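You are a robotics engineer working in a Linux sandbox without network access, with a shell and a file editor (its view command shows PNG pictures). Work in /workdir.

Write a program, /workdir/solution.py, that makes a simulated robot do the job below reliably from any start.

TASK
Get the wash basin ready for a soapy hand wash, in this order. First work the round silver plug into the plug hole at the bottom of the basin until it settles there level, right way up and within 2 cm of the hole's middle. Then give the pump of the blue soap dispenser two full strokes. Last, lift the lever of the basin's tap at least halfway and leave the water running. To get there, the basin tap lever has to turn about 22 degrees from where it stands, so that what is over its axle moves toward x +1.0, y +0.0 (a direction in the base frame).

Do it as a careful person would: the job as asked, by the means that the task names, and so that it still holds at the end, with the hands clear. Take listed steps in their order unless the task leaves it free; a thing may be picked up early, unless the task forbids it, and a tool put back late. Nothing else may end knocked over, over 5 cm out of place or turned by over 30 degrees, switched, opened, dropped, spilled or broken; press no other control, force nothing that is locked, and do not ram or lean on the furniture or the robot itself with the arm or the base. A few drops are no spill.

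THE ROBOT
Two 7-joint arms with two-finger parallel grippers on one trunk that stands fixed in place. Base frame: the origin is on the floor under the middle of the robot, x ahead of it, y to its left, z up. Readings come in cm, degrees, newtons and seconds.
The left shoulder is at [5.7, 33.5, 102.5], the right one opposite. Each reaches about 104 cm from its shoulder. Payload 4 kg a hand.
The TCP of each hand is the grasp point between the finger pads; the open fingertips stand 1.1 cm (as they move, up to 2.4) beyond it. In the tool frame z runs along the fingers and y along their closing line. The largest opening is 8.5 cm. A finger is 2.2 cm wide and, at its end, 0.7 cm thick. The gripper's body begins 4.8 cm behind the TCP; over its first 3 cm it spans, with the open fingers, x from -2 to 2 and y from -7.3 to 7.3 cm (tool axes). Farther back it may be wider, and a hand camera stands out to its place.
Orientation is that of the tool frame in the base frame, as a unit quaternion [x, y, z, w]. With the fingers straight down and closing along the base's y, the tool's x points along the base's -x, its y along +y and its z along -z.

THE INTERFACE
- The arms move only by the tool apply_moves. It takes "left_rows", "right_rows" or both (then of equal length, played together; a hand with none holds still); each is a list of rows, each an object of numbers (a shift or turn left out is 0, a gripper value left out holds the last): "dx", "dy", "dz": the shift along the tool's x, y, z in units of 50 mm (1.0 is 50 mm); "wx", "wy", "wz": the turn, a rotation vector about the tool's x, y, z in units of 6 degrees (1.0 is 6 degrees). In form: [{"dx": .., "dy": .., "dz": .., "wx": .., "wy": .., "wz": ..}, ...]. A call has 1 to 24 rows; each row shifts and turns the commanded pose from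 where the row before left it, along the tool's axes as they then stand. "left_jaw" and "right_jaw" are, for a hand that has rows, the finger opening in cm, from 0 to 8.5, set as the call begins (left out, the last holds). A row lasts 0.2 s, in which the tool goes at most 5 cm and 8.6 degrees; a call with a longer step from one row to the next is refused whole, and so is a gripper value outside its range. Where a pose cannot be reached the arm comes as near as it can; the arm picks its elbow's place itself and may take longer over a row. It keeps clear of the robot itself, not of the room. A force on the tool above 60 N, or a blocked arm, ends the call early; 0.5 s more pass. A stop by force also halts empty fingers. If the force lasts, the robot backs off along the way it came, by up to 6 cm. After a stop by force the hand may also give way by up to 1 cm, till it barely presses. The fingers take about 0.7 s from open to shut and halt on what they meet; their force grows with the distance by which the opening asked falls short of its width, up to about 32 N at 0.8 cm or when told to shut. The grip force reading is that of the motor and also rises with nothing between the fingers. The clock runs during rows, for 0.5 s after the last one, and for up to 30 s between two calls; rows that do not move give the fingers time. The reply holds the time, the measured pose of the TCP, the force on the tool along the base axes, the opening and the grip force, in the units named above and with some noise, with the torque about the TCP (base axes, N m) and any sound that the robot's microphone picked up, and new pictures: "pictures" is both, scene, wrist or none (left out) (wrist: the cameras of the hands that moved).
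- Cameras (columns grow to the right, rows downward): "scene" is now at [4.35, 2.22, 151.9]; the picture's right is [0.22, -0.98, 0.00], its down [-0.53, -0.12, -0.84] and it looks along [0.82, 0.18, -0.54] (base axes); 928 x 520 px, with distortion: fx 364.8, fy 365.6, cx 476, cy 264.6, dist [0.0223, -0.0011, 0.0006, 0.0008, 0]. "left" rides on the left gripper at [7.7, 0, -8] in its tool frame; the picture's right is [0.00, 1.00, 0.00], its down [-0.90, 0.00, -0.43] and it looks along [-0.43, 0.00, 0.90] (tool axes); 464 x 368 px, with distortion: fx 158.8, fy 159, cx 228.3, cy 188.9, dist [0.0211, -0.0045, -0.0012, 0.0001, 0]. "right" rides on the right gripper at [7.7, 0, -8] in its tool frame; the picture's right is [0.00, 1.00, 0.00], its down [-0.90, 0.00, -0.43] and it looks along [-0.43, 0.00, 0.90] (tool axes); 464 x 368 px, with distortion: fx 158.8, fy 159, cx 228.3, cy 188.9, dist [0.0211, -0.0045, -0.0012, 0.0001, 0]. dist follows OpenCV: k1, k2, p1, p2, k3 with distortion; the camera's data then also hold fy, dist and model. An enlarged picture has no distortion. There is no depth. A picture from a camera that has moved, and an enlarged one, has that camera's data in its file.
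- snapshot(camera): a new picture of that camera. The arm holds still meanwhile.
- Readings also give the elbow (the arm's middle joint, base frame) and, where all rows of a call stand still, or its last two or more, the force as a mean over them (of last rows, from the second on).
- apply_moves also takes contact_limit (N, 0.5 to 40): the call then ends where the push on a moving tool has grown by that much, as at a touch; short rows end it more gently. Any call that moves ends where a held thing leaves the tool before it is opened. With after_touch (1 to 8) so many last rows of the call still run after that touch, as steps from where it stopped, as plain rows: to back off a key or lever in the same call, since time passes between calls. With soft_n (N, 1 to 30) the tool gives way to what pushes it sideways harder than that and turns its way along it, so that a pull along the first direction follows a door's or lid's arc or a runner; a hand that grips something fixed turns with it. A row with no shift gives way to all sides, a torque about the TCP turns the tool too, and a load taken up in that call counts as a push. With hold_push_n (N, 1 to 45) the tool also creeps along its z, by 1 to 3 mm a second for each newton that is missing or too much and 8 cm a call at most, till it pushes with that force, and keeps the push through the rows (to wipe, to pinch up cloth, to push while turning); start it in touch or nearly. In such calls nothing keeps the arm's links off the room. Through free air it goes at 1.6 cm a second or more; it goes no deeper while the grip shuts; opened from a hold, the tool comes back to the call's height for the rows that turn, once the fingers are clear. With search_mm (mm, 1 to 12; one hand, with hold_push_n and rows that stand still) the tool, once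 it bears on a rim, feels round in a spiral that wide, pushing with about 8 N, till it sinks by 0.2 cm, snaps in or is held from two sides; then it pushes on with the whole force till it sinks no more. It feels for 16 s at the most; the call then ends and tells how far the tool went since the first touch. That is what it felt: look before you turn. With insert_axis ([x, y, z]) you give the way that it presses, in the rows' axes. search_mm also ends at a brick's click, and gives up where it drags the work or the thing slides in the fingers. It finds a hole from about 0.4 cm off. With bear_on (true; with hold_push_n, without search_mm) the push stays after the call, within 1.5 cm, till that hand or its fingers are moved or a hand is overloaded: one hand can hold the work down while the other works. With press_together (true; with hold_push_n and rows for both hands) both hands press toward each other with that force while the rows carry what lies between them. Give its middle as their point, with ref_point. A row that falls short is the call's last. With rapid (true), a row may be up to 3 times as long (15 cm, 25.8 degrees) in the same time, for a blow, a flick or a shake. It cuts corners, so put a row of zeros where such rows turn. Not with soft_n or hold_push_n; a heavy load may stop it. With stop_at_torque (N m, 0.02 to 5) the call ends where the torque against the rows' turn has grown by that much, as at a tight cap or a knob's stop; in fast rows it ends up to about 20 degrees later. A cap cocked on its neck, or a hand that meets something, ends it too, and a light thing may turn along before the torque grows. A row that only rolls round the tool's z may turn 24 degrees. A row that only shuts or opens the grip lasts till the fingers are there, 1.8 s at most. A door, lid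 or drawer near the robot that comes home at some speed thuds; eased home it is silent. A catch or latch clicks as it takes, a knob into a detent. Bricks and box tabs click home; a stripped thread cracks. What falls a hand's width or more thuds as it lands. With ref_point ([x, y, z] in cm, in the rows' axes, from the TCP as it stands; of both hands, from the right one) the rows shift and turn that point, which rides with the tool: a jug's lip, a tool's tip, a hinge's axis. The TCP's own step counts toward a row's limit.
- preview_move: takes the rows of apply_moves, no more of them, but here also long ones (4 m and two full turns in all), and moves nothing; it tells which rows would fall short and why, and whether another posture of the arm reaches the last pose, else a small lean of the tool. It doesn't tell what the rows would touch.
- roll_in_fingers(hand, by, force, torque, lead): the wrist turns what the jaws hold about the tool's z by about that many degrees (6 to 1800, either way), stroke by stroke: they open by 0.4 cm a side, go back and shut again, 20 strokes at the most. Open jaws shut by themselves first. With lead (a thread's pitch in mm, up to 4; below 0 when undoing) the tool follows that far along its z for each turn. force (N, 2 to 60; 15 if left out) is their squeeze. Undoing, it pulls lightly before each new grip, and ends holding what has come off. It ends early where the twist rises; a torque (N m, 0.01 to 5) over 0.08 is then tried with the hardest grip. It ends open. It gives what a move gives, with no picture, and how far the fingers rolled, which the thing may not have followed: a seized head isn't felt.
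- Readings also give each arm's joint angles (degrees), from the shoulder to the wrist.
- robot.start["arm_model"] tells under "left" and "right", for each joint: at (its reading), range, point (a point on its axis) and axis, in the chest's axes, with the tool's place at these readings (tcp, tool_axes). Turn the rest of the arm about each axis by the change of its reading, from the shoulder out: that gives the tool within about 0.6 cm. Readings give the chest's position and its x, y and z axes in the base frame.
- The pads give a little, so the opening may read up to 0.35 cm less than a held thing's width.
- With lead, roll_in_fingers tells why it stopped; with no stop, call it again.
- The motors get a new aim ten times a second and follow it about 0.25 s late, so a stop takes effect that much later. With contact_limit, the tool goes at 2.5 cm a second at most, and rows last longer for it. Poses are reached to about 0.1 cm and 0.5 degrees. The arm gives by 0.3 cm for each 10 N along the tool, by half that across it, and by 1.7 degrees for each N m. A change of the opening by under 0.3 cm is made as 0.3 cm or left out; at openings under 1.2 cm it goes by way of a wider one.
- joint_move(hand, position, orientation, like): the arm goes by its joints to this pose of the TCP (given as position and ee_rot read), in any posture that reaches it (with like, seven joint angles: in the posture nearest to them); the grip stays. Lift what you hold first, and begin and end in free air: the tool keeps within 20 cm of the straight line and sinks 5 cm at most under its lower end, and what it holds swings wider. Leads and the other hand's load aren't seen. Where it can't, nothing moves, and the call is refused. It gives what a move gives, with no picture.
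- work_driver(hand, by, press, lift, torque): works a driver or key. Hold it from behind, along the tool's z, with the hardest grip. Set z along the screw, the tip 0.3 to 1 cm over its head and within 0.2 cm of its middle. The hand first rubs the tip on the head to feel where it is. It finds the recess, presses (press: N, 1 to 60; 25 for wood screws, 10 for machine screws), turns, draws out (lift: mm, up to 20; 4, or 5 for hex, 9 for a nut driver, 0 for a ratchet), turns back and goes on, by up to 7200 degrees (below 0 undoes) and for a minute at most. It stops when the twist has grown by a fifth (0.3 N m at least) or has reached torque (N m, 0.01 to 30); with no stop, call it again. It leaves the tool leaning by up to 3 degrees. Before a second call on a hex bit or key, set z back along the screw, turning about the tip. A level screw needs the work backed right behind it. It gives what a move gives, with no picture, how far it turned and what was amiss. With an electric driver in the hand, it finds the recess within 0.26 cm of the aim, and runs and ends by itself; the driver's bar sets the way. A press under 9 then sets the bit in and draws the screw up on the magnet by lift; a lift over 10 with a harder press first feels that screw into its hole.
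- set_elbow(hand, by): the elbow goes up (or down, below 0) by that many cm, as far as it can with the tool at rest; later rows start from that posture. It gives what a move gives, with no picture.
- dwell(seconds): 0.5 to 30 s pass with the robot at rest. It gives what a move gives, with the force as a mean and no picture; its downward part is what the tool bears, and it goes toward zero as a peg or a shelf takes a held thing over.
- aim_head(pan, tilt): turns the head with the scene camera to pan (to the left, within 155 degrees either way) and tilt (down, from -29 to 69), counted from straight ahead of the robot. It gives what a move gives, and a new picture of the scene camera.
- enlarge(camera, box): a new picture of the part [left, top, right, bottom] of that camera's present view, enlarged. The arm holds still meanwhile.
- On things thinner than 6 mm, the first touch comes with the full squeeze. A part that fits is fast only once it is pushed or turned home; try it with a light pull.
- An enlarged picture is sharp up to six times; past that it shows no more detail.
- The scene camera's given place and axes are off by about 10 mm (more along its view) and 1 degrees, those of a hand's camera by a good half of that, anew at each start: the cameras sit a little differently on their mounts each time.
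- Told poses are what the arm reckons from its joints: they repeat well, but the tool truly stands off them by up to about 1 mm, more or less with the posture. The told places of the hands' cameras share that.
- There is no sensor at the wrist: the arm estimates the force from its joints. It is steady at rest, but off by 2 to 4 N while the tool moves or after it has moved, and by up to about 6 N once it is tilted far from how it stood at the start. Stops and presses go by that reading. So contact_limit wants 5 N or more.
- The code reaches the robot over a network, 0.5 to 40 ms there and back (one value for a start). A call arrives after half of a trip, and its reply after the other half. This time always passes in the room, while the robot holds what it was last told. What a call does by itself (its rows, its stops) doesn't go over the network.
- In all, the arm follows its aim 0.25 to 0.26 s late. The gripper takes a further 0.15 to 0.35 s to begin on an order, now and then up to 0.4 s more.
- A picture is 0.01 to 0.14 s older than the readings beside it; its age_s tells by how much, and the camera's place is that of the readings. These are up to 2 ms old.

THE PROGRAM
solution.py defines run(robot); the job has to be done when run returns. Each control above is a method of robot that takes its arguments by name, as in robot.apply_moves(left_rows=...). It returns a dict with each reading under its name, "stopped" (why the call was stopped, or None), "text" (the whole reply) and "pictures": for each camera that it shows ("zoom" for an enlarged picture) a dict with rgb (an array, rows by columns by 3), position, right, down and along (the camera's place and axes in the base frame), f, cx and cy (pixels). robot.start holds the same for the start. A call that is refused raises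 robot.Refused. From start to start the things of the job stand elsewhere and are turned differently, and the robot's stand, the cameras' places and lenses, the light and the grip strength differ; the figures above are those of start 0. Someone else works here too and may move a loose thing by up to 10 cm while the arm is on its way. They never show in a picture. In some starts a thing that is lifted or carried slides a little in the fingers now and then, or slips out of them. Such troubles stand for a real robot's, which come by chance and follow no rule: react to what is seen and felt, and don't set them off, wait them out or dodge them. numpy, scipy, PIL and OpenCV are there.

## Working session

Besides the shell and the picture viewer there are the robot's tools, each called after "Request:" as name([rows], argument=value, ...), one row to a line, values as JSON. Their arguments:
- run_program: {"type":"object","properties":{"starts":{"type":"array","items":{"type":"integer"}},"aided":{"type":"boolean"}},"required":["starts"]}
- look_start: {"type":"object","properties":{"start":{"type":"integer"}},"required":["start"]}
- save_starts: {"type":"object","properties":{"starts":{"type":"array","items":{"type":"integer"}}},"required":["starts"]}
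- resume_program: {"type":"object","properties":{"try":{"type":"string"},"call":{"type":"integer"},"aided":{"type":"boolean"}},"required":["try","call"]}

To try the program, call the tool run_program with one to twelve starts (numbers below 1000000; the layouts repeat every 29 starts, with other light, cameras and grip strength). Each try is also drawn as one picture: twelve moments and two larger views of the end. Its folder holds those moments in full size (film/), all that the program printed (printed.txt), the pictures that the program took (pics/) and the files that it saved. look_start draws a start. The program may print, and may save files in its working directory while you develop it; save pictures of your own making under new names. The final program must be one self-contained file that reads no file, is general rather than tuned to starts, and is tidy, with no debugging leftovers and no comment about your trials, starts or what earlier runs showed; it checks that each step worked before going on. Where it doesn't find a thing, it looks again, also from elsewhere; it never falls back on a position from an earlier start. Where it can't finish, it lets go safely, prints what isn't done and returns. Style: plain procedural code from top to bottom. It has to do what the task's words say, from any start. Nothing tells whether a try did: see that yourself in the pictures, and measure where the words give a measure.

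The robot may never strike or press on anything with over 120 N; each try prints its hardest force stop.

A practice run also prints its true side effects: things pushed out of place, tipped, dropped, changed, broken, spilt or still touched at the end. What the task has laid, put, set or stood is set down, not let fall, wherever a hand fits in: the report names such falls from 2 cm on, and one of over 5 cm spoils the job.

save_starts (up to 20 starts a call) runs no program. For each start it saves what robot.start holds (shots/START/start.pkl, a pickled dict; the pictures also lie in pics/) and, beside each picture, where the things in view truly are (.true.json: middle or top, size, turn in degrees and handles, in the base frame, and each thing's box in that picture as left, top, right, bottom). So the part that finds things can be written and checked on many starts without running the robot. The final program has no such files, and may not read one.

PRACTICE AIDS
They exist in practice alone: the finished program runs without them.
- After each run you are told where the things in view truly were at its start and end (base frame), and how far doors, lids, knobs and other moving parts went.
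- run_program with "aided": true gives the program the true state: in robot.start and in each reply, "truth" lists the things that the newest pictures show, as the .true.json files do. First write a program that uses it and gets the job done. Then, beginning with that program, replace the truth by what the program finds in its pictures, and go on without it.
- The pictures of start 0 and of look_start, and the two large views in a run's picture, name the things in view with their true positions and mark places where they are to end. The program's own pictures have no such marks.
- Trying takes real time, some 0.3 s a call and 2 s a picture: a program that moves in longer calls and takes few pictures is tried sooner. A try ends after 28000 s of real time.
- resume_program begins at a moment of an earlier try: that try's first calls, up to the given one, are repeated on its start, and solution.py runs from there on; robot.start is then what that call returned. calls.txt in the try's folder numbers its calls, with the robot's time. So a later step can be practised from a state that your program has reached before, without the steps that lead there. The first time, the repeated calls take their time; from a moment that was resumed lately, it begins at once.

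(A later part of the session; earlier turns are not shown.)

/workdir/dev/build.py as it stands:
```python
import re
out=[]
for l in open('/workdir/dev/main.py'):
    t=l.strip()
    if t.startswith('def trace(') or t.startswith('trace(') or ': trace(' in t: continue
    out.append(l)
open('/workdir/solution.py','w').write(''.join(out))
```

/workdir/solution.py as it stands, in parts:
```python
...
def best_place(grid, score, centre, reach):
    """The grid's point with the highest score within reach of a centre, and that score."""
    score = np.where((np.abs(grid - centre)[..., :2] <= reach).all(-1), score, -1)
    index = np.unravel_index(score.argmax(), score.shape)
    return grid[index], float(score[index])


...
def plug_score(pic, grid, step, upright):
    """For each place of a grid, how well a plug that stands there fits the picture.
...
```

```bash
cd /workdir && python dev/build.py && grep -c trace solution.py; wc -l solution.py; awk 'length>120' solution.py | wc -l; python -m pyflakes solution.py 2>&1 | head; sed -n 1,330p solution.py
```

```text
0
783 solution.py
0
python3.13: No module named pyflakes
"""Gets a wash basin ready: seats the plug, pumps the soap twice and opens the tap.

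Lengths are in cm and angles in degrees, in the base frame. Things are found by laying a
picture onto the level at which they stand and matching their outlines there. The head finds
the basin roughly; the hand cameras then find each thing anew as the hand closes in on it.
"""
import cv2
import numpy as np
from scipy.ndimage import map_coordinates, maximum_filter
from scipy.spatial.transform import Rotation

UP = np.array([0.0, 0.0, 1.0])

# The washstand's build. HOLE_RING is the plug hole's height over the floor; all else counts from the hole.
HOLE_RING = 75.0
HOLE_DEPTH = 0.5
COUNTER = 13.0
COUNTER_HALF_WIDTH = 49.0
BASIN_RIM = 14.3
BASIN_MIDDLE = np.array([-1.7, 0.0, 13.7])
BASIN_HALF_AXES = (23.7, 28.0)
BOWL_BACK, BOWL_FRONT, BOWL_SIDE = 10.7, 23.3, 22.0
TAP_AXLE = np.array([16.2, -1.0, 19.9])
MIRROR_LEDGE = 25.0

# The plug, the pump and the lever. LEVER_GRIP counts from the tap's axle, with the tap shut.
PLUG_HEIGHT = 2.0
CAP_HEIGHT = 1.3
CAP_RADIUS = 2.65
DISPENSER_HEIGHT = 18.3
PUMP_TRAVEL = 1.4
LEVER_GRIP = np.array([-5.7, 0.0, 1.5])

# The least score at which an outline is taken for the plug.
PLUG_SEEN = 0.55

# The arms.
SHOULDER = {'left': np.array([6.0, 33.0, 102.5]), 'right': np.array([6.0, -33.0, 102.5])}
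REST_POSTURE = [0, -10, 0, 105, 0, 50, 0]

# The hand: points in the tool frame. PAD_EDGES outline one pad of the open fingers.
WRIST = np.array([0.0, 0.0, -32.0])
CAMERA = np.array([7.7, 0.0, -8.0])
SHUT_TIP = np.array([-1.1, 0.0, 2.4])
GRIPPING_TIP = np.array([-1.1, 0.0, 1.95])
UNDERSIDE = np.array([[-1.1, 3.9, 1.95], [-1.1, -3.9, 1.95], [-2, 7, -4], [-2, -7, -4], [-8, 3, -10], [-8, -3, -10]])
PAD_EDGES = [((0.87, 4.5, 1.13), (0.87, 4.98, 1.13)), ((0.57, 4.25, 1.13), (-0.2, 4.25, 1.13)),
             ((-1.05, 4.25, 0.0), (-1.05, 4.25, -2.3)), ((0.87, 5.08, 1.03), (0.87, 5.08, 0.58)),
             ((-1.05, 4.35, -2.6), (-1.05, 4.55, -2.6))]

# The robot's newest readings, and the measured offset of each hand camera on its mount.
readings = {}
mounts = {}


class Stuck(Exception):
    """A move through what should be free air was stopped."""


# ---------------------------------------------------------------- pictures

def camera_axes(pic):
    return np.array([pic['right'], pic['down'], pic['along']], float)


def project(pic, points):
    """The pixels at which a picture shows points of the base frame."""
    q = (np.asarray(points, float) - pic['position']) @ camera_axes(pic).T
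    depth = np.maximum(q[..., 2], 1e-3)
    x, y = q[..., 0] / depth, q[..., 1] / depth
    k1, k2, p1, p2, k3 = pic.get('dist', np.zeros(5))
    r2 = np.minimum(x * x + y * y, 5)
    gain = 1 + r2 * (k1 + r2 * (k2 + r2 * k3))
    u = x * gain + 2 * p1 * x * y + p2 * (r2 + 2 * x * x)
    v = y * gain + 2 * p2 * x * y + p1 * (r2 + 2 * y * y)
    pixels = np.stack([pic['f'] * u + pic['cx'], pic.get('fy', pic['f']) * v + pic['cy']], -1)
    return np.clip(pixels, -1e4, 1e4)


def on_level(pic, pixel, height):
    """Where the ray through a pixel meets a level."""
    lens = np.array([[pic['f'], 0, pic['cx']], [0, pic.get('fy', pic['f']), pic['cy']], [0, 0, 1]])
    distortion = np.asarray(pic.get('dist', np.zeros(5)), float)
    x, y = cv2.undistortPoints(np.array([[pixel]], float), lens, distortion).ravel()
    ray = np.array([x, y, 1]) @ camera_axes(pic)
    return pic['position'] + ray * (height - pic['position'][2]) / min(ray[2], -1e-3)


def remount(pic, mount):
    """A picture with its camera shifted and turned along the camera's own axes."""
    axes = camera_axes(pic)
    right, down, along = Rotation.from_rotvec(mount[3:], degrees=True).as_matrix() @ axes
    return dict(pic, position=pic['position'] + mount[:3] @ axes, right=right, down=down, along=along)


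def level_grid(centre, reach, step):
    """Points of a level grid that reaches so far to each side of its centre."""
    nx, ny = (np.broadcast_to(reach, 2) / step).astype(int)
    return centre + step * np.stack(np.mgrid[-nx:nx + 1, -ny:ny + 1, :1], -1)[:, :, 0]


def top_view(pic, grid):
    """Brightness, warmth and greenness of what a picture shows at the points of a grid."""
    r, g, b = np.moveaxis(np.log(cv2.GaussianBlur(np.float32(pic['rgb']), (0, 0), 0.8) + 12), -1, 0)
    tones = np.dstack([(r + g + b) / 3, 2 * (r - b), 2 * (g - (r + b) / 2)])
    pixels = np.float32(project(pic, grid))
    return cv2.remap(tones, pixels[..., 0], pixels[..., 1], cv2.INTER_LINEAR, borderValue=(np.nan,) * 3)


def edges(view, faint):
    """Edges as complex numbers: twice the direction of the normal, and a strength of up to 1."""
    dx, dy = (np.nan_to_num(d) for d in np.gradient(view, axis=(0, 1)))
    slope = dx + 1j * dy
    return (slope ** 2).sum(-1) / ((np.abs(slope) ** 2).sum(-1) + faint ** 2)


def ellipse(a, b=None, count=120):
    """Points and normals of an outline, as complex numbers x + iy."""
    b = a if b is None else b
    t = np.arange(count) * 2 * np.pi / count
    return a * np.cos(t) + 1j * b * np.sin(t), b * np.cos(t) + 1j * a * np.sin(t)


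def mean_along(field, points, step, weights=1.0):
    """For each place of a grid, the weighted mean of a field at the points set round that place."""
    half = int(np.abs(points).max() / step) + 2
    kernel = np.zeros((2 * half + 1, 2 * half + 1), complex)
    x, y = points.real / step + half, points.imag / step + half
    for i in (x.astype(int), x.astype(int) + 1):
        for j in (y.astype(int), y.astype(int) + 1):
            np.add.at(kernel, (i, j), weights * (1 - abs(x - i)) * (1 - abs(y - j)) / len(points))
    field = np.nan_to_num(field)
    return sum(cv2.filter2D(np.float32(part(field)), -1, np.float32(part(kernel)), borderType=cv2.BORDER_CONSTANT)
               for part in (np.real, np.imag))


def match(field, outline, step):
    """For each place of a grid, how well edges run along an outline set there (1 at best)."""
    points, normals = outline
    return mean_along(field, points, step, (normals / np.abs(normals)) ** 2)


def best_place(grid, score, centre, reach):
    """The grid's point with the highest score within reach of a centre, and that score."""
    score = np.where((np.abs(grid - centre)[..., :2] <= reach).all(-1), score, -1)
    index = np.unravel_index(score.argmax(), score.shape)
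    return grid[index], float(score[index])


# ---------------------------------------------------------------- finding things

def find_basin(pic):
    """The plug hole's rough place, from the white oval in the warm-coloured counter."""
    step, (a, b) = 0.5, BASIN_HALF_AXES
    centre, reach = np.array([80, 0, HOLE_RING + BASIN_MIDDLE[2]]), np.array([35, 80])
    grid = level_grid(centre, reach + 30, step)
    view = top_view(pic, grid)
    outside, *inside = (mean_along(view[..., 1], ellipse(a + d, b + d, 360)[0], step) for d in (1.5, -1.5, -8, -16))
    # The head camera's place is known only roughly, and with it the rim's size in the picture.
    field = edges(view, 0.03)
    rim = np.max([match(field, ellipse(a * size, b * size, 360), step) for size in np.linspace(0.94, 1.06, 7)], 0)
    middle, score = best_place(grid, rim + outside - np.mean(inside, 0), centre, reach)
    return middle - BASIN_MIDDLE if score > 0.7 else None


def find_hole(pic, near, reach):
    """The middle of the plug hole's ring."""
    step = 0.05
    grid = level_grid(near, reach + 3, step)
    field = edges(top_view(pic, grid), 0.02)
    score = match(field, ellipse(2.89), step) + 0.5 * match(field, ellipse(2.18), step)
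    hole, score = best_place(grid, score, near, reach)
    return hole if score > 0.65 else None


def in_basin(hole, points, margin=0.0):
    offset = (points - hole - BASIN_MIDDLE)[..., :2] / np.add(BASIN_HALF_AXES, margin)
    return (offset ** 2).sum(-1) < 1


def on_washstand(hole, points):
    x, y = points[..., 0] - hole[0], points[..., 1] - hole[1]
    return (x > -25) & (x < MIRROR_LEDGE + 3) & (abs(y) < COUNTER_HALF_WIDTH + 3)


def ground(hole, points):
    """The washstand's height under points: that of the bowl, of the basin's rim or of the counter."""
    x, y = points[..., 0] - hole[0], points[..., 1] - hole[1]
    outward = np.hypot(x / np.where(x > 0, BOWL_BACK, BOWL_FRONT), y / BOWL_SIDE)
    return hole[2] + np.where(in_basin(hole, points), BASIN_RIM * np.minimum(outward, 1) ** 3.2, COUNTER)


def plug_score(pic, grid, step, upright):
    """For each place of a grid, how well a plug that stands there fits the picture.

    Upright, the cap's low cone shines in rays that cross every circle within its rim. Upside
    down, the plug shows its round foot. A ring just within the rim tells of the empty plug hole.
    """
    field = edges(top_view(pic, grid + (CAP_HEIGHT if upright else PLUG_HEIGHT - CAP_HEIGHT) * UP), 0.015)
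    score = match(field, ellipse(CAP_RADIUS), step) - np.maximum(match(field, ellipse(2.0), step), 0)
    if upright:
        return score - 0.5 * np.mean([match(field, ellipse(r), step) for r in (0.9, 1.4, 1.9)], 0)
    foot = match(edges(top_view(pic, grid + PLUG_HEIGHT * UP), 0.015), ellipse(1.4), step)
    return score + 0.5 * maximum_filter(foot, int(0.7 / step))


def find_plug(pic, hole, near, reach, step=0.08, upright=True):
    """The place on the washstand that looks most like the plug, and its score."""
    grid = level_grid(near, np.add(reach, 3), step)
    grid[..., 2] = ground(hole, grid)
    may_rest = on_washstand(hole, grid) & ((grid[..., 2] < hole[2] + 4) | (grid[..., 2] > hole[2] + COUNTER - 0.1))
    fit = best_place(grid, plug_score(pic, grid, step, upright) * may_rest, near, reach)
    return fit


def find_held_plug(pic, near):
    """The foot of a plug that is held upright in the air, from the rim of its cap; or None."""
    step, reach, fits = 0.05, 2.0, []
    for dz in np.linspace(-0.9, 0.9, 13):
        grid = level_grid(near + dz * UP, reach + 3, step)
        field = edges(top_view(pic, grid + CAP_HEIGHT * UP), 0.03)
        fits.append(best_place(grid, match(field, ellipse(CAP_RADIUS), step), near, reach))
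    foot, score = max(fits, key=lambda fit: fit[1])
    return foot if score > 0.45 else None


def find_dispenser(pic, hole):
    """The pump's rough place, over the largest patch of blue liquid on the counter."""
    r, g, b = np.moveaxis(cv2.GaussianBlur(np.float32(pic['rgb']), (0, 0), 0.8) + 6, -1, 0)
    _, _, stats, middles = cv2.connectedComponentsWithStats(np.uint8((b > 1.65 * r) & (b > 1.12 * g) & (b > 45)))
    pump, largest = None, 6.0
    for pixels, middle in zip(stats[1:, cv2.CC_STAT_AREA], middles[1:]):
        liquid = on_level(pic, middle, hole[2] + COUNTER + 6)
        area = pixels * ((liquid - pic['position']) @ pic['along'] / pic['f']) ** 2
        if area > largest and on_washstand(hole, liquid - [2, 0, 0]) and not in_basin(hole, liquid, -3):
            pump, largest = np.r_[liquid[:2], hole[2] + COUNTER + DISPENSER_HEIGHT], area
    return pump


def find_pump(pic, near, reach):
    """The middle of the pump's round white head, which stands over the bottle's collar."""
    step = 0.05
    grid = level_grid(near, reach + 2, step)
    view = top_view(pic, grid)
    head = match(edges(view, 0.015), ellipse(1.18), step)
    middle, rim, outside = (mean_along(view[..., 0] - 0.7 * view[..., 1], ellipse(r)[0], step) for r in (0.4, 0.9, 1.6))
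    points, normals = ellipse(1.42)
    front = (points / complex(*(pic['position'] - near)[:2])).real > 0
    collar = match(edges(top_view(pic, grid - 4.4 * UP), 0.03), (points[front], normals[front]), step)
    score = head + np.minimum((middle + rim) / 2 - outside, 0.5) + 0.6 * collar
    pump, score = best_place(grid, score, near, reach)
    return pump if score > 1.15 else None


def lifted(angle):
    """The turn that lifts the tap's lever by an angle."""
    return Rotation.from_euler('y', angle, degrees=True).as_matrix()


def find_lever(pic, near, reach, angle):
    """The tap's axle and its score, from the outline of the lever and its cap when lifted by an angle."""
    step, over_axle, swing = 0.08, 1.8 * UP, lifted(angle)
    flat = level_grid(over_axle, reach + 8, step)
    field = edges(top_view(pic, near + flat @ swing.T), 0.03)
    length = np.linspace(-6.6, -3.3, 30)
    sides = match(field, (np.r_[length + 1j, length - 1j], np.full(60, 1j)), step)
    end = match(field, (-6.75 + 1j * np.linspace(-0.8, 0.8, 16), np.ones(16)), step)
    points, normals = ellipse(1.7)
    cap = match(field, (points - 0.6, normals), step)
    place, score = best_place(flat, sides + 0.5 * end + 0.5 * cap, over_axle, reach)
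    return near + swing @ (place - over_axle), score


def fit_mount(pic, tcp, axes):
    """How a hand camera truly sits, from the outline of the open black fingers before a pale ground."""
    grey = cv2.resize(cv2.GaussianBlur(np.float32(pic['rgb']).mean(-1), (0, 0), 0.7), None, fx=3, fy=3)
    light, dark = np.percentile(grey, (60, 8))
    finger = np.uint8(grey < dark + 0.6 * (light - dark))
    distance = (cv2.distanceTransform(1 - finger, cv2.DIST_L2, 5) - cv2.distanceTransform(finger, cv2.DIST_L2, 5)) / 3
    pad = np.concatenate([np.linspace(a, b, 8) for a, b in PAD_EDGES])
    pads = tcp + np.concatenate([pad, pad * [1, -1, 1]]) @ axes.T

    def misses(mount, points=pads):
        pixels = project(remount(pic, mount), points) * 3 + 1
        return map_coordinates(distance, pixels.T[::-1], order=1, mode='nearest').T

    shifts = np.mgrid[-1.6:1.65:0.1, -1.6:1.65:0.1, -1.6:1.65:0.2].reshape(3, -1).T
    rough = misses(np.zeros(6), pads - (shifts @ camera_axes(pic))[:, None])
    mount = np.r_[shifts[np.minimum(abs(rough), 5).sum(1).argmin()], 0, 0, 0]
    for _ in range(12):
        miss = misses(mount)
        slopes = np.array([misses(mount + d) - misses(mount - d) for d in 0.02 * np.eye(6)]) / 0.04
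        weighted = slopes / (1 + miss ** 2)
        mount -= np.linalg.solve(weighted @ slopes.T + 12 * np.eye(6), weighted @ miss + 12 * mount)
    return mount if np.abs(misses(mount)).mean() < 1.2 else None


# ---------------------------------------------------------------- moving and looking

def tool(tilt, heading=0.0):
    """Tool axes with the fingers leaning forward from straight down, and the camera on top."""
    return Rotation.from_euler('ZY', [heading, -tilt], degrees=True).as_matrix() @ np.diag([1.0, -1.0, -1.0])


def bearing(hand, point):
    """The heading from a hand's shoulder to a point, and the level unit vector of that heading."""
    x, y, _ = point - SHOULDER[hand]
    return np.degrees(np.arctan2(y, x)), np.array([x, y, 0]) / np.hypot(x, y)


def within_span(hand, point):
    """Whether a point lies near enough to a hand's own side to be worked on."""
    return abs(point[1] - SHOULDER[hand][1]) < 55


def keep(reply):
    """Takes a reply's readings as the newest."""
    readings.update(reply)
    return reply


def pose(hand):
    return np.array(readings[hand + '_position'], float), Rotation.from_quat(readings[hand + '_ee_rot']).as_matrix()


def tip(hand):
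    """The lower edge of the shut fingertips."""
    tcp, axes = pose(hand)
    return tcp + axes @ SHUT_TIP
```

```bash
cd /workdir && sed -n 330,783p solution.py
```

```text
def gap(hand):
    return readings[hand + '_finger_gap']


def row(axes, shift, turn=(0, 0, 0)):
    """A row for a shift in the base frame and a turn about the tool's axes."""
    values = [*(axes.T @ shift / 5), *(np.divide(turn, 6))]
    return dict(zip(('dx', 'dy', 'dz', 'wx', 'wy', 'wz'), map(float, values)))


def play(robot, hand, rows, jaw=None, **options):
    """Plays rows on one hand; False if they ended at a touch or because the held thing slipped out."""
    if jaw is not None:
        options[hand + '_jaw'] = jaw
    stopped = keep(robot.apply_moves(**{hand + '_rows': rows}, **options))['stopped']
    if stopped and 'contact_limit' not in options and 'left the tool' not in stopped:
        raise Stuck(stopped)
    return not stopped


def move(robot, hand, target, target_axes=None, jaw=None, step=4.0, **options):
    """Goes straight to a pose and comes to rest there; False if the rows ended early."""
    tcp, axes = pose(hand)
    turn = np.zeros(3) if target_axes is None else Rotation.from_matrix(axes.T @ target_axes).as_rotvec(degrees=True)
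    count = int(max(np.linalg.norm(target - tcp) / step, np.linalg.norm(turn) / 7)) + 1
    on_the_way = (axes @ Rotation.from_rotvec(turn * i / count, degrees=True).as_matrix() for i in range(count))
    rows = [row(turned, (target - tcp) / count, turn / count) for turned in on_the_way] + [{}] * 2
    return all(play(robot, hand, rows[i:i + 24], jaw, **options) for i in range(0, len(rows), 24))


def shift(robot, hand, by, **options):
    return move(robot, hand, pose(hand)[0] + by, **options)


def set_jaw(robot, hand, opening):
    play(robot, hand, [{}] * 5, opening)


def rest_place(hand):
    return np.array([38, 38 if hand == 'left' else -38, 115.0])


def swing_to_rest(robot, hand):
    """Takes a hand to its place of rest by the joints, in a posture from which it reaches the whole washstand."""
    quaternion = Rotation.from_matrix(tool(35)).as_quat()
    stopped = keep(robot.joint_move(hand=hand, position=rest_place(hand).tolist(), orientation=quaternion.tolist(),
                                    like=REST_POSTURE))['stopped']
    if stopped:
        raise Stuck(stopped)


def park(robot, hand):
    """Draws a hand up and back to where it is clear of the washstand and of the head's view."""
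    tcp = pose(hand)[0]
    if tcp[0] > 50:
        move(robot, hand, np.array([tcp[0] - 9, tcp[1], max(tcp[2] + 2, 104)]))
    move(robot, hand, rest_place(hand), tool(35))


def look(robot, camera):
    pic = robot.snapshot(camera=camera)['pictures'][camera]
    return remount(pic, mounts.get(camera, np.zeros(6)))


def look_closely(robot, camera, pic, point, radius):
    """An enlarged picture round a point of a camera's present view, or that view if the point is out of it."""
    size = np.array(pic['rgb'].shape[1::-1])
    half = pic['f'] * radius / max((point - pic['position']) @ pic['along'], 1)
    low, high = (np.clip(project(pic, point) + d, 0, size).astype(int) for d in (-half, half))
    if (high - low).min() < 16:
        return pic
    zoom = robot.enlarge(camera=camera, box=[*map(int, low), *map(int, high)])['pictures']['zoom']
    return remount(zoom, mounts.get(camera, np.zeros(6)))


def hover_over_basin(robot, hand, hole, height, aside=0.0):
    heading, ahead = bearing(hand, hole)
    move(robot, hand, hole - height / 2 * ahead + [0, aside, height], tool(42, heading), jaw=8.5)


def calibrate(robot, hand, hole):
    """Holds the open fingers before the white basin to learn how their camera sits; False if they aren't made out."""
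    hover_over_basin(robot, hand, hole, 28)
    for height, aside in ((16, 0), (18, 4), (20, -4)):
        if hand not in mounts:
            hover_over_basin(robot, hand, hole, height, aside)
            mount = fit_mount(look_closely(robot, hand, look(robot, hand), pose(hand)[0], 6.5), *pose(hand))
            if mount is not None:
                mounts[hand] = mount
    return hand in mounts


# ---------------------------------------------------------------- the survey

def survey(robot):
    """Clears the head's view and returns a picture of the washstand with the hole's rough place in it."""
    for hand in ('right', 'left'):
        swing_to_rest(robot, hand)
    for pan, tilt in ((0, 38), (-30, 42), (30, 42)):
        pic = keep(robot.aim_head(pan=pan, tilt=tilt))['pictures']['scene']
        hole = find_basin(pic)
        if hole is not None:
            return pic, hole
    return None, None


def spot_plug(robot, pic, hole):
    """The plug's place as the head sees it, looking at one side of the counter after the other."""
    for side in (1, -1):
        middle = hole + [5, 34 * side, COUNTER]
        place, score = find_plug(look_closely(robot, 'scene', pic, middle, 22), hole, middle, (28, 22), 0.15)
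        if score > 0.62:
            return place
    return None


def feel_height(robot, hand, point, force):
    """Lowers the shut fingers onto a point at the basin's bottom; returns the height at which they bear."""
    axes = tool(42, bearing(hand, point)[0])
    above = point + 2 * UP - axes @ SHUT_TIP
    move(robot, hand, above + UP, axes, jaw=0)
    move(robot, hand, above, axes)
    shift(robot, hand, -6 * UP, step=0.3, contact_limit=force)
    height = tip(hand)[2]
    move(robot, hand, above + UP, axes)
    return height


def measure_hole(robot, hand, rough):
    """The plug hole's place, as the hand camera sees it and at the height that the fingers feel."""
    if not calibrate(robot, hand, rough):
        return None
    for height, aside in ((16, 0), (22, 4), (26, -4)):
        hover_over_basin(robot, hand, rough, height, aside)
        hole = find_hole(look_closely(robot, hand, look(robot, hand), rough, 12), rough, 9)
        if hole is not None:
            hole[2] = feel_height(robot, hand, hole - HOLE_DEPTH * UP, 6) + HOLE_DEPTH
            hover_over_basin(robot, hand, hole, 24)
            if abs(hole[2] - HOLE_RING) < 0.8:
                return hole
    return None


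# ---------------------------------------------------------------- the plug

def look_for_plug(robot, hand, hole, near, reach):
    """The plug's likeliest place and its score, in an enlarged picture: the shiny cap's outline can be faint."""
    return find_plug(look_closely(robot, hand, look(robot, hand), near + UP, reach + 3), hole, near, reach)


def search_plug(robot, hand, hole):
    """Looks for the plug from over the basin and the counter; returns its place, or None."""
    shift(robot, hand, max(hole[2] + 26 - pose(hand)[0][2], 0) * UP - [3, 0, 0], jaw=8.5)
    hover_over_basin(robot, hand, hole, 16)
    best = look_for_plug(robot, hand, hole, hole, 13)
    hover_over_basin(robot, hand, hole, 26)
    for x, y in ((0, 24), (-4, 40), (17, 36), (15, 19), (0, -30)):
        middle = hole + [x, y, COUNTER]
        if best[1] < 0.7 and within_span(hand, middle):
            move(robot, hand, middle + [-11, 0, 13], tool(50))
            best = max(best, look_for_plug(robot, hand, hole, middle, 13), key=lambda fit: fit[1])
    place, score = best
    return place if score > PLUG_SEEN else None


def grip_pose(hand, hole, place):
    """Tilt, heading and TCP for gripping the cap, with the wrist in reach and the hand clear of rim, wall and ledge."""
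    choices = []
    for turn in (0, -25, 25, -50, 50):
        heading = turn + (bearing(hand, place)[0] if place[2] < hole[2] + 5 else 0)
        for tilt in range(42, 59):
            axes = tool(tilt, heading)
            slope = np.tan(np.radians(tilt))
            tcp = place + tool(90, heading)[:, 2] * 0.65 * (slope - 1 / slope) + 0.15 * UP - axes @ GRIPPING_TIP
            wrist, underside = tcp + axes @ WRIST, tcp + UNDERSIDE @ axes.T
            in_reach = np.linalg.norm(wrist + 3 * UP - SHOULDER[hand]) < 71
            if in_reach and (tcp + axes @ CAMERA)[0] < hole[0] + MIRROR_LEDGE - 3.2:
                break
        if turn == 0 or in_reach and abs(wrist[1] - hole[1]) < COUNTER_HALF_WIDTH + 2:
            room = (underside[:, 2] - ground(hole, underside)).min()
            choices.append((min(room, -0.2), tilt, heading, tcp))
    return max(choices, key=lambda choice: choice[0])[1:]


def holds_plug(hand):
    return 4.8 < gap(hand) < 5.8


def view_plug(robot, hand, hole, place, stand, reach):
    """Looks for the plug from a stand that counts from the pose for gripping it; returns its place, or None."""
    tilt, heading, tcp = grip_pose(hand, hole, place)
    move(robot, hand, tcp + stand, tool(tilt, heading), jaw=7)
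    seen, score = look_for_plug(robot, hand, hole, place, reach)
    return seen if score > PLUG_SEEN else None


def approach_plug(robot, hand, hole, place):
    """Follows the plug until it is seen right under the fingers, drawing back for a wider view when it is lost."""
    for stand in ((-8, 0, 11), (-12, -3, 15), (-16, -6, 19)):
        seen = view_plug(robot, hand, hole, place, stand, 13)
        for _ in range(3):
            if seen is None:
                break
            place, seen = seen, view_plug(robot, hand, hole, seen, (-2, 0, 4), 5)
            if seen is not None and np.linalg.norm((seen - place)[:2]) < 1.5:
                return seen
    return None


def pick_plug(robot, hand, hole, place):
    """Grips the plug's cap and lifts it; returns the tool's tilt and the plug's foot in the tool frame, or None."""
    for _ in range(3):
        place = approach_plug(robot, hand, hole, place)
        if place is None:
            break
        tilt, heading, tcp = grip_pose(hand, hole, place)
        axes = tool(tilt, heading)
        move(robot, hand, tcp + 2.2 * UP, axes)
        move(robot, hand, tcp, axes, step=0.4, contact_limit=6)
        seen, score = look_for_plug(robot, hand, hole, place, 2)
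        if score > PLUG_SEEN and np.linalg.norm((seen - place)[:2]) < 0.6:
            set_jaw(robot, hand, 0)
            held = axes.T @ (seen - pose(hand)[0]) * [1, 0, 1]
            if holds_plug(hand) and shift(robot, hand, 3.3 * UP - [0.5, 0, 0], step=1) and holds_plug(hand):
                return tilt, held
            set_jaw(robot, hand, 7)
        shift(robot, hand, 4 * UP - [1, 0, 0])
    return None


def lower_plug(robot, hand, hole, tilt, held):
    """Carries the held plug low along the bowl's wall, stands it in the hole and lets go; False if it slips out."""
    seat = hole - HOLE_DEPTH * UP
    tcp, axes = pose(hand)
    x, y, _ = tcp + axes @ held - hole
    way = [(seat + [-1, np.sign(y) * out, up], 0) for out, up in ((18.5, 16.8), (14, 10.5), (10, 6)) if out < abs(y)]
    for foot, heading in way + [(seat + 2.5 * UP, bearing(hand, hole)[0])]:
        axes = tool(min(tilt, 46), heading)
        if not move(robot, hand, foot - axes @ held, axes, step=1.5) or not holds_plug(hand):
            return False
    seen = find_held_plug(look(robot, hand), foot)
    slid = np.zeros(3) if seen is None else (seen - foot) * [1, 1, 0]
    shift(robot, hand, -slid - UP)
    shift(robot, hand, -3 * UP, step=0.3, contact_limit=6)
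    set_down = holds_plug(hand)
    set_jaw(robot, hand, 7)
    shift(robot, hand, 3 * UP - 2 * bearing(hand, hole)[1], step=2)
    return set_down


def plug_in_hole(robot, hand, hole):
    """The plug's place if it is seen upright over the hole, or None."""
    heading, ahead = bearing(hand, hole)
    move(robot, hand, hole - 5 * ahead + 7 * UP, tool(42, heading), jaw=7)
    pic = look(robot, hand)
    place, score = find_plug(pic, hole, hole, 6)
    _, overturned = find_plug(pic, hole, hole, 6, upright=False)
    return place if score > max(overturned, PLUG_SEEN) and np.linalg.norm((place - hole)[:2]) < 1.2 else None


def press_plug(robot, hand, hole):
    """Presses on the middle of the cap; True once the plug is felt and seen to sit on the hole's floor."""
    top = hole[2] - HOLE_DEPTH + PLUG_HEIGHT
    for force in (18, 27, 36):
        place = plug_in_hole(robot, hand, hole)
        if place is None:
            break
        if abs(feel_height(robot, hand, np.r_[place[:2], top], force) - top) < 0.15:
            return plug_in_hole(robot, hand, hole) is not None
    return False


def seat_plug(robot, hand, hole, place):
    """Picks, lowers and presses the plug, and looks for it anew whenever one of these fails."""
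    for _ in range(5):
        if place is None:
            place = search_plug(robot, hand, hole)
        if place is None:
            return False
        grip = pick_plug(robot, hand, hole, place)
        if grip is not None and lower_plug(robot, hand, hole, *grip) and press_plug(robot, hand, hole):
            print('The plug is seated.')
            return True
        print('The plug is not in the hole yet; looking for it.')
        place = None
    return False


# ---------------------------------------------------------------- the soap

def search_dispenser(robot, hand, hole):
    """Looks for the dispenser from several places in front of the wall; returns the pump's rough place, or None."""
    for aside in (-12, -26, 10):
        move(robot, hand, hole + [-6, aside, 36], tool(68), jaw=8.5)
        pump = find_dispenser(look(robot, hand), hole)
        if pump is not None:
            return pump
    return None


def aim_at_pump(robot, hand, hole, pump):
    """Brings the fingertips over the pump's head, looking after every step; returns its place, or None."""
    for back, height in ((14, 3.5), (4, 2.5), (0, 1.5)):
        heading, ahead = bearing(hand, pump)
        axes = tool(68, heading)
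        move(robot, hand, pump - axes @ SHUT_TIP - back * ahead + height * UP, axes, jaw=8.5 if back > 10 else 4.5)
        pic = look(robot, hand)
        near = find_dispenser(pic, hole) if back > 10 else pump
        pump = None if near is None else find_pump(look_closely(robot, hand, pic, near - 2 * UP, 6), near, 2.5)
        if pump is None:
            return None
    return pump


def stroke_pump(robot, hand, pump):
    """Feels for the pump's top, presses until the force shows its end and lets it rise; returns the way it went."""
    heading, ahead = bearing(hand, pump)
    axes = tool(68, heading)
    set_jaw(robot, hand, 0)
    move(robot, hand, pump - axes @ SHUT_TIP + UP, axes)
    touched = not shift(robot, hand, -2.2 * UP, step=0.3, contact_limit=5)
    top = tip(hand)
    if not touched or abs(top[2] - pump[2]) > 0.9:
        shift(robot, hand, 3 * UP)
        return 0.0
    # The arm yields by several cm under this load, so the rows reach far beyond the pump's travel.
    rise = 9.0
    rows = [row(axes, -0.69 * UP - 0.03 * ahead)] * 18 + [row(axes, rise / 3 * UP)] * 3 + [{}] * 3
    play(robot, hand, rows, contact_limit=40, after_touch=6)
    depth = top[2] + rise - tip(hand)[2]
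    move(robot, hand, pump - axes @ SHUT_TIP + 2.5 * UP, axes)
    return depth


def pump_soap(robot, hand, hole):
    """Works the pump until two strokes have gone its whole way."""
    strokes, pump = 0, None
    for _ in range(7):
        if pump is None:
            pump = search_dispenser(robot, hand, hole)
        if pump is None:
            return False
        pump = aim_at_pump(robot, hand, hole, pump)
        depth = 0.0 if pump is None else stroke_pump(robot, hand, pump)
        if 0.95 * PUMP_TRAVEL < depth < 2 * PUMP_TRAVEL:
            strokes += 1
            print(f'Soap stroke {strokes}: the fingertips went down {depth:.1f} cm.')
        if strokes == 2:
            shift(robot, hand, -14 * bearing(hand, pump)[1] + UP)
            return True
    return False


# ---------------------------------------------------------------- the tap

def lift_lever(robot, hand, axle, angle):
    """Pinches the end of the lever, which stands at an angle, and swings it up; returns the angle it is left at."""
    axes = tool(70 - angle / 2)
    grip = axle + lifted(angle) @ LEVER_GRIP - 1.2 * axes[:, 2] + 0.3 * UP
    move(robot, hand, grip + [-2, 0, 2], axes, jaw=4.5)
    move(robot, hand, grip, axes, step=0.5, contact_limit=6)
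    set_jaw(robot, hand, 0)
    shut = lifted(-angle) @ (pose(hand)[0] - axle)
    for aim in [aim for aim in (8, 16, 22, 26, 28, 28) if aim > angle]:
        if not 1.6 < gap(hand) < 2.6:
            break
        move(robot, hand, axle + lifted(aim) @ shut, tool(70 - aim / 2))
        now = pose(hand)[0] - axle
        before, angle = angle, np.degrees(np.arctan2(now[2], -now[0]) - np.arctan2(shut[2], -shut[0]))
        at_its_stop = aim > 22 and 16 < angle < before + 2
        if angle > 20 or at_its_stop:
            break
    set_jaw(robot, hand, 4.5)
    shift(robot, hand, -5 * pose(hand)[1][:, 2])
    return angle


def open_tap(robot, hand, hole):
    """Lifts the lever until a look shows it well over halfway up."""
    axle, found, angle = hole + TAP_AXLE, False, 0
    for attempt in range(6):
        stand = LEVER_GRIP + [-10, 0, 4] + attempt // 2 * np.array([-1, 0, 2])
        move(robot, hand, axle + lifted(angle) @ stand, tool(70 - angle), jaw=8.5)
        pic = look(robot, hand)
        fits = [(*find_lever(pic, axle, 0.5 if found else 2.0, a), a) for a in range(0, 29 if found else 1, 4)]
        seen, score, seen_angle = max(fits, key=lambda fit: fit[1])
        if score > (0.85 if found else 1.0):
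            if seen_angle >= 20:
                print(f'The tap lever stands at about {seen_angle} degrees.')
                return True
            axle, found = axle if found else seen, True
            angle = lift_lever(robot, hand, axle, seen_angle)
    return False


# ---------------------------------------------------------------- the job

def do_job(robot, to_do):
    """Takes the steps in their order, striking each off the list once it is checked."""
    scene, rough = survey(robot)
    if rough is None:
        return
    plug = spot_plug(robot, scene, rough)
    hands = [hand for hand in ('left', 'right') if within_span(hand, rough)]
    hand = hands[0] if plug is None else min(hands, key=lambda hand: np.linalg.norm(plug - SHOULDER[hand]))
    hole = measure_hole(robot, hand, rough)
    if hole is None or not seat_plug(robot, hand, hole, None if plug is None else plug + hole - rough):
        return
    to_do.pop(0)

    if hand == 'left':
        park(robot, 'left')
    if not calibrate(robot, 'right', hole):
        return
    hover_over_basin(robot, 'right', hole, 30)
    if not pump_soap(robot, 'right', hole):
        return
    to_do.pop(0)

    # The right hand stays for the tap unless that lies clearly nearer to the left one.
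    if hand == 'left' and hole[1] > 3:
        park(robot, 'right')
    else:
        hand = 'right'
    if open_tap(robot, hand, hole):
        to_do.pop(0)


def let_go(robot, hand):
    """Sets down what a hand still holds and draws the hand clear."""
    if holds_plug(hand):
        shift(robot, hand, -30 * UP, step=0.5, contact_limit=6)
    if pose(hand)[0][0] > 50:
        set_jaw(robot, hand, 7)
        park(robot, hand)


def run(robot):
    readings.clear()
    mounts.clear()
    keep(robot.start)
    to_do = ['seating the plug', 'two strokes of the soap pump', 'opening the tap']
    try:
        do_job(robot, to_do)
    except (Stuck, robot.Refused) as reason:
        print('Broke off:', reason)
    for hand in ('left', 'right'):
        try:
            let_go(robot, hand)
        except (Stuck, robot.Refused) as reason:
            print(f'The {hand} hand is not clear:', reason)
    print('Not done: ' + ', '.join(to_do) if to_do else 'The basin is ready.')
```

```bash
cd /workdir && python - <<'E'
s=open('solution.py').read()
a="""    fit = best_place(grid, plug_score(pic, grid, step, upright) * may_rest, near, reach)
    return fit
"""
assert a in s
s=s.replace(a,"    return best_place(grid, plug_score(pic, grid, step, upright) * may_rest, near, reach)\n")
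open('solution.py','w').write(s)
import ast,collections
t=ast.parse(s)
names=collections.Counter(n.id for n in ast.walk(t) if isinstance(n,ast.Name) and isinstance(n.ctx,ast.Load))
for n in t.body:
    if isinstance(n,(ast.FunctionDef,ast.ClassDef)) and not names[n.name]: print('unused',n.name)
    if isinstance(n,ast.Assign):
        for x in ast.walk(n.targets[0]):
            if isinstance(x,ast.Name) and not names[x.id]: print('unused',x.id)
for f in t.body:
    if isinstance(f,ast.FunctionDef):
        loads={n.id for n in ast.walk(f) if isinstance(n,ast.Name) and isinstance(n.ctx,ast.Load)}
        st={n.id for n in ast.walk(f) if isinstance(n,ast.Name) and isinstance(n.ctx,ast.Store)}|{a.arg for a in f.args.args}
        u=st-loads-{'_'}
        if u: print(f.name,u)
for m in (27,2,15,24,8,18,0,5,11,20,22,13): print(m,29*(700+m*37)+m)
E
cp solution.py dev/final_b.py; md5sum solution.py
```

```text
unused run
lower_plug {'x'}
27 49298
2 22448
15 36410
24 46076
8 28892
18 39632
0 20300
5 25670
11 32114
20 41780
22 43928
13 34262
0d9c4f026d8e28cee6a8d509bbe76785  solution.py
```

```bash
cd /workdir && sed -i 's/    x, y, _ = tcp + axes @ held - hole/    y = (tcp + axes @ held - hole)[1]/' solution.py && grep -n "held - hole" solution.py && cp solution.py dev/final_b.py && md5sum solution.py
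```

```text
565:    y = (tcp + axes @ held - hole)[1]
42d5be10ef5763042d42d2b60515a30e  solution.py
```

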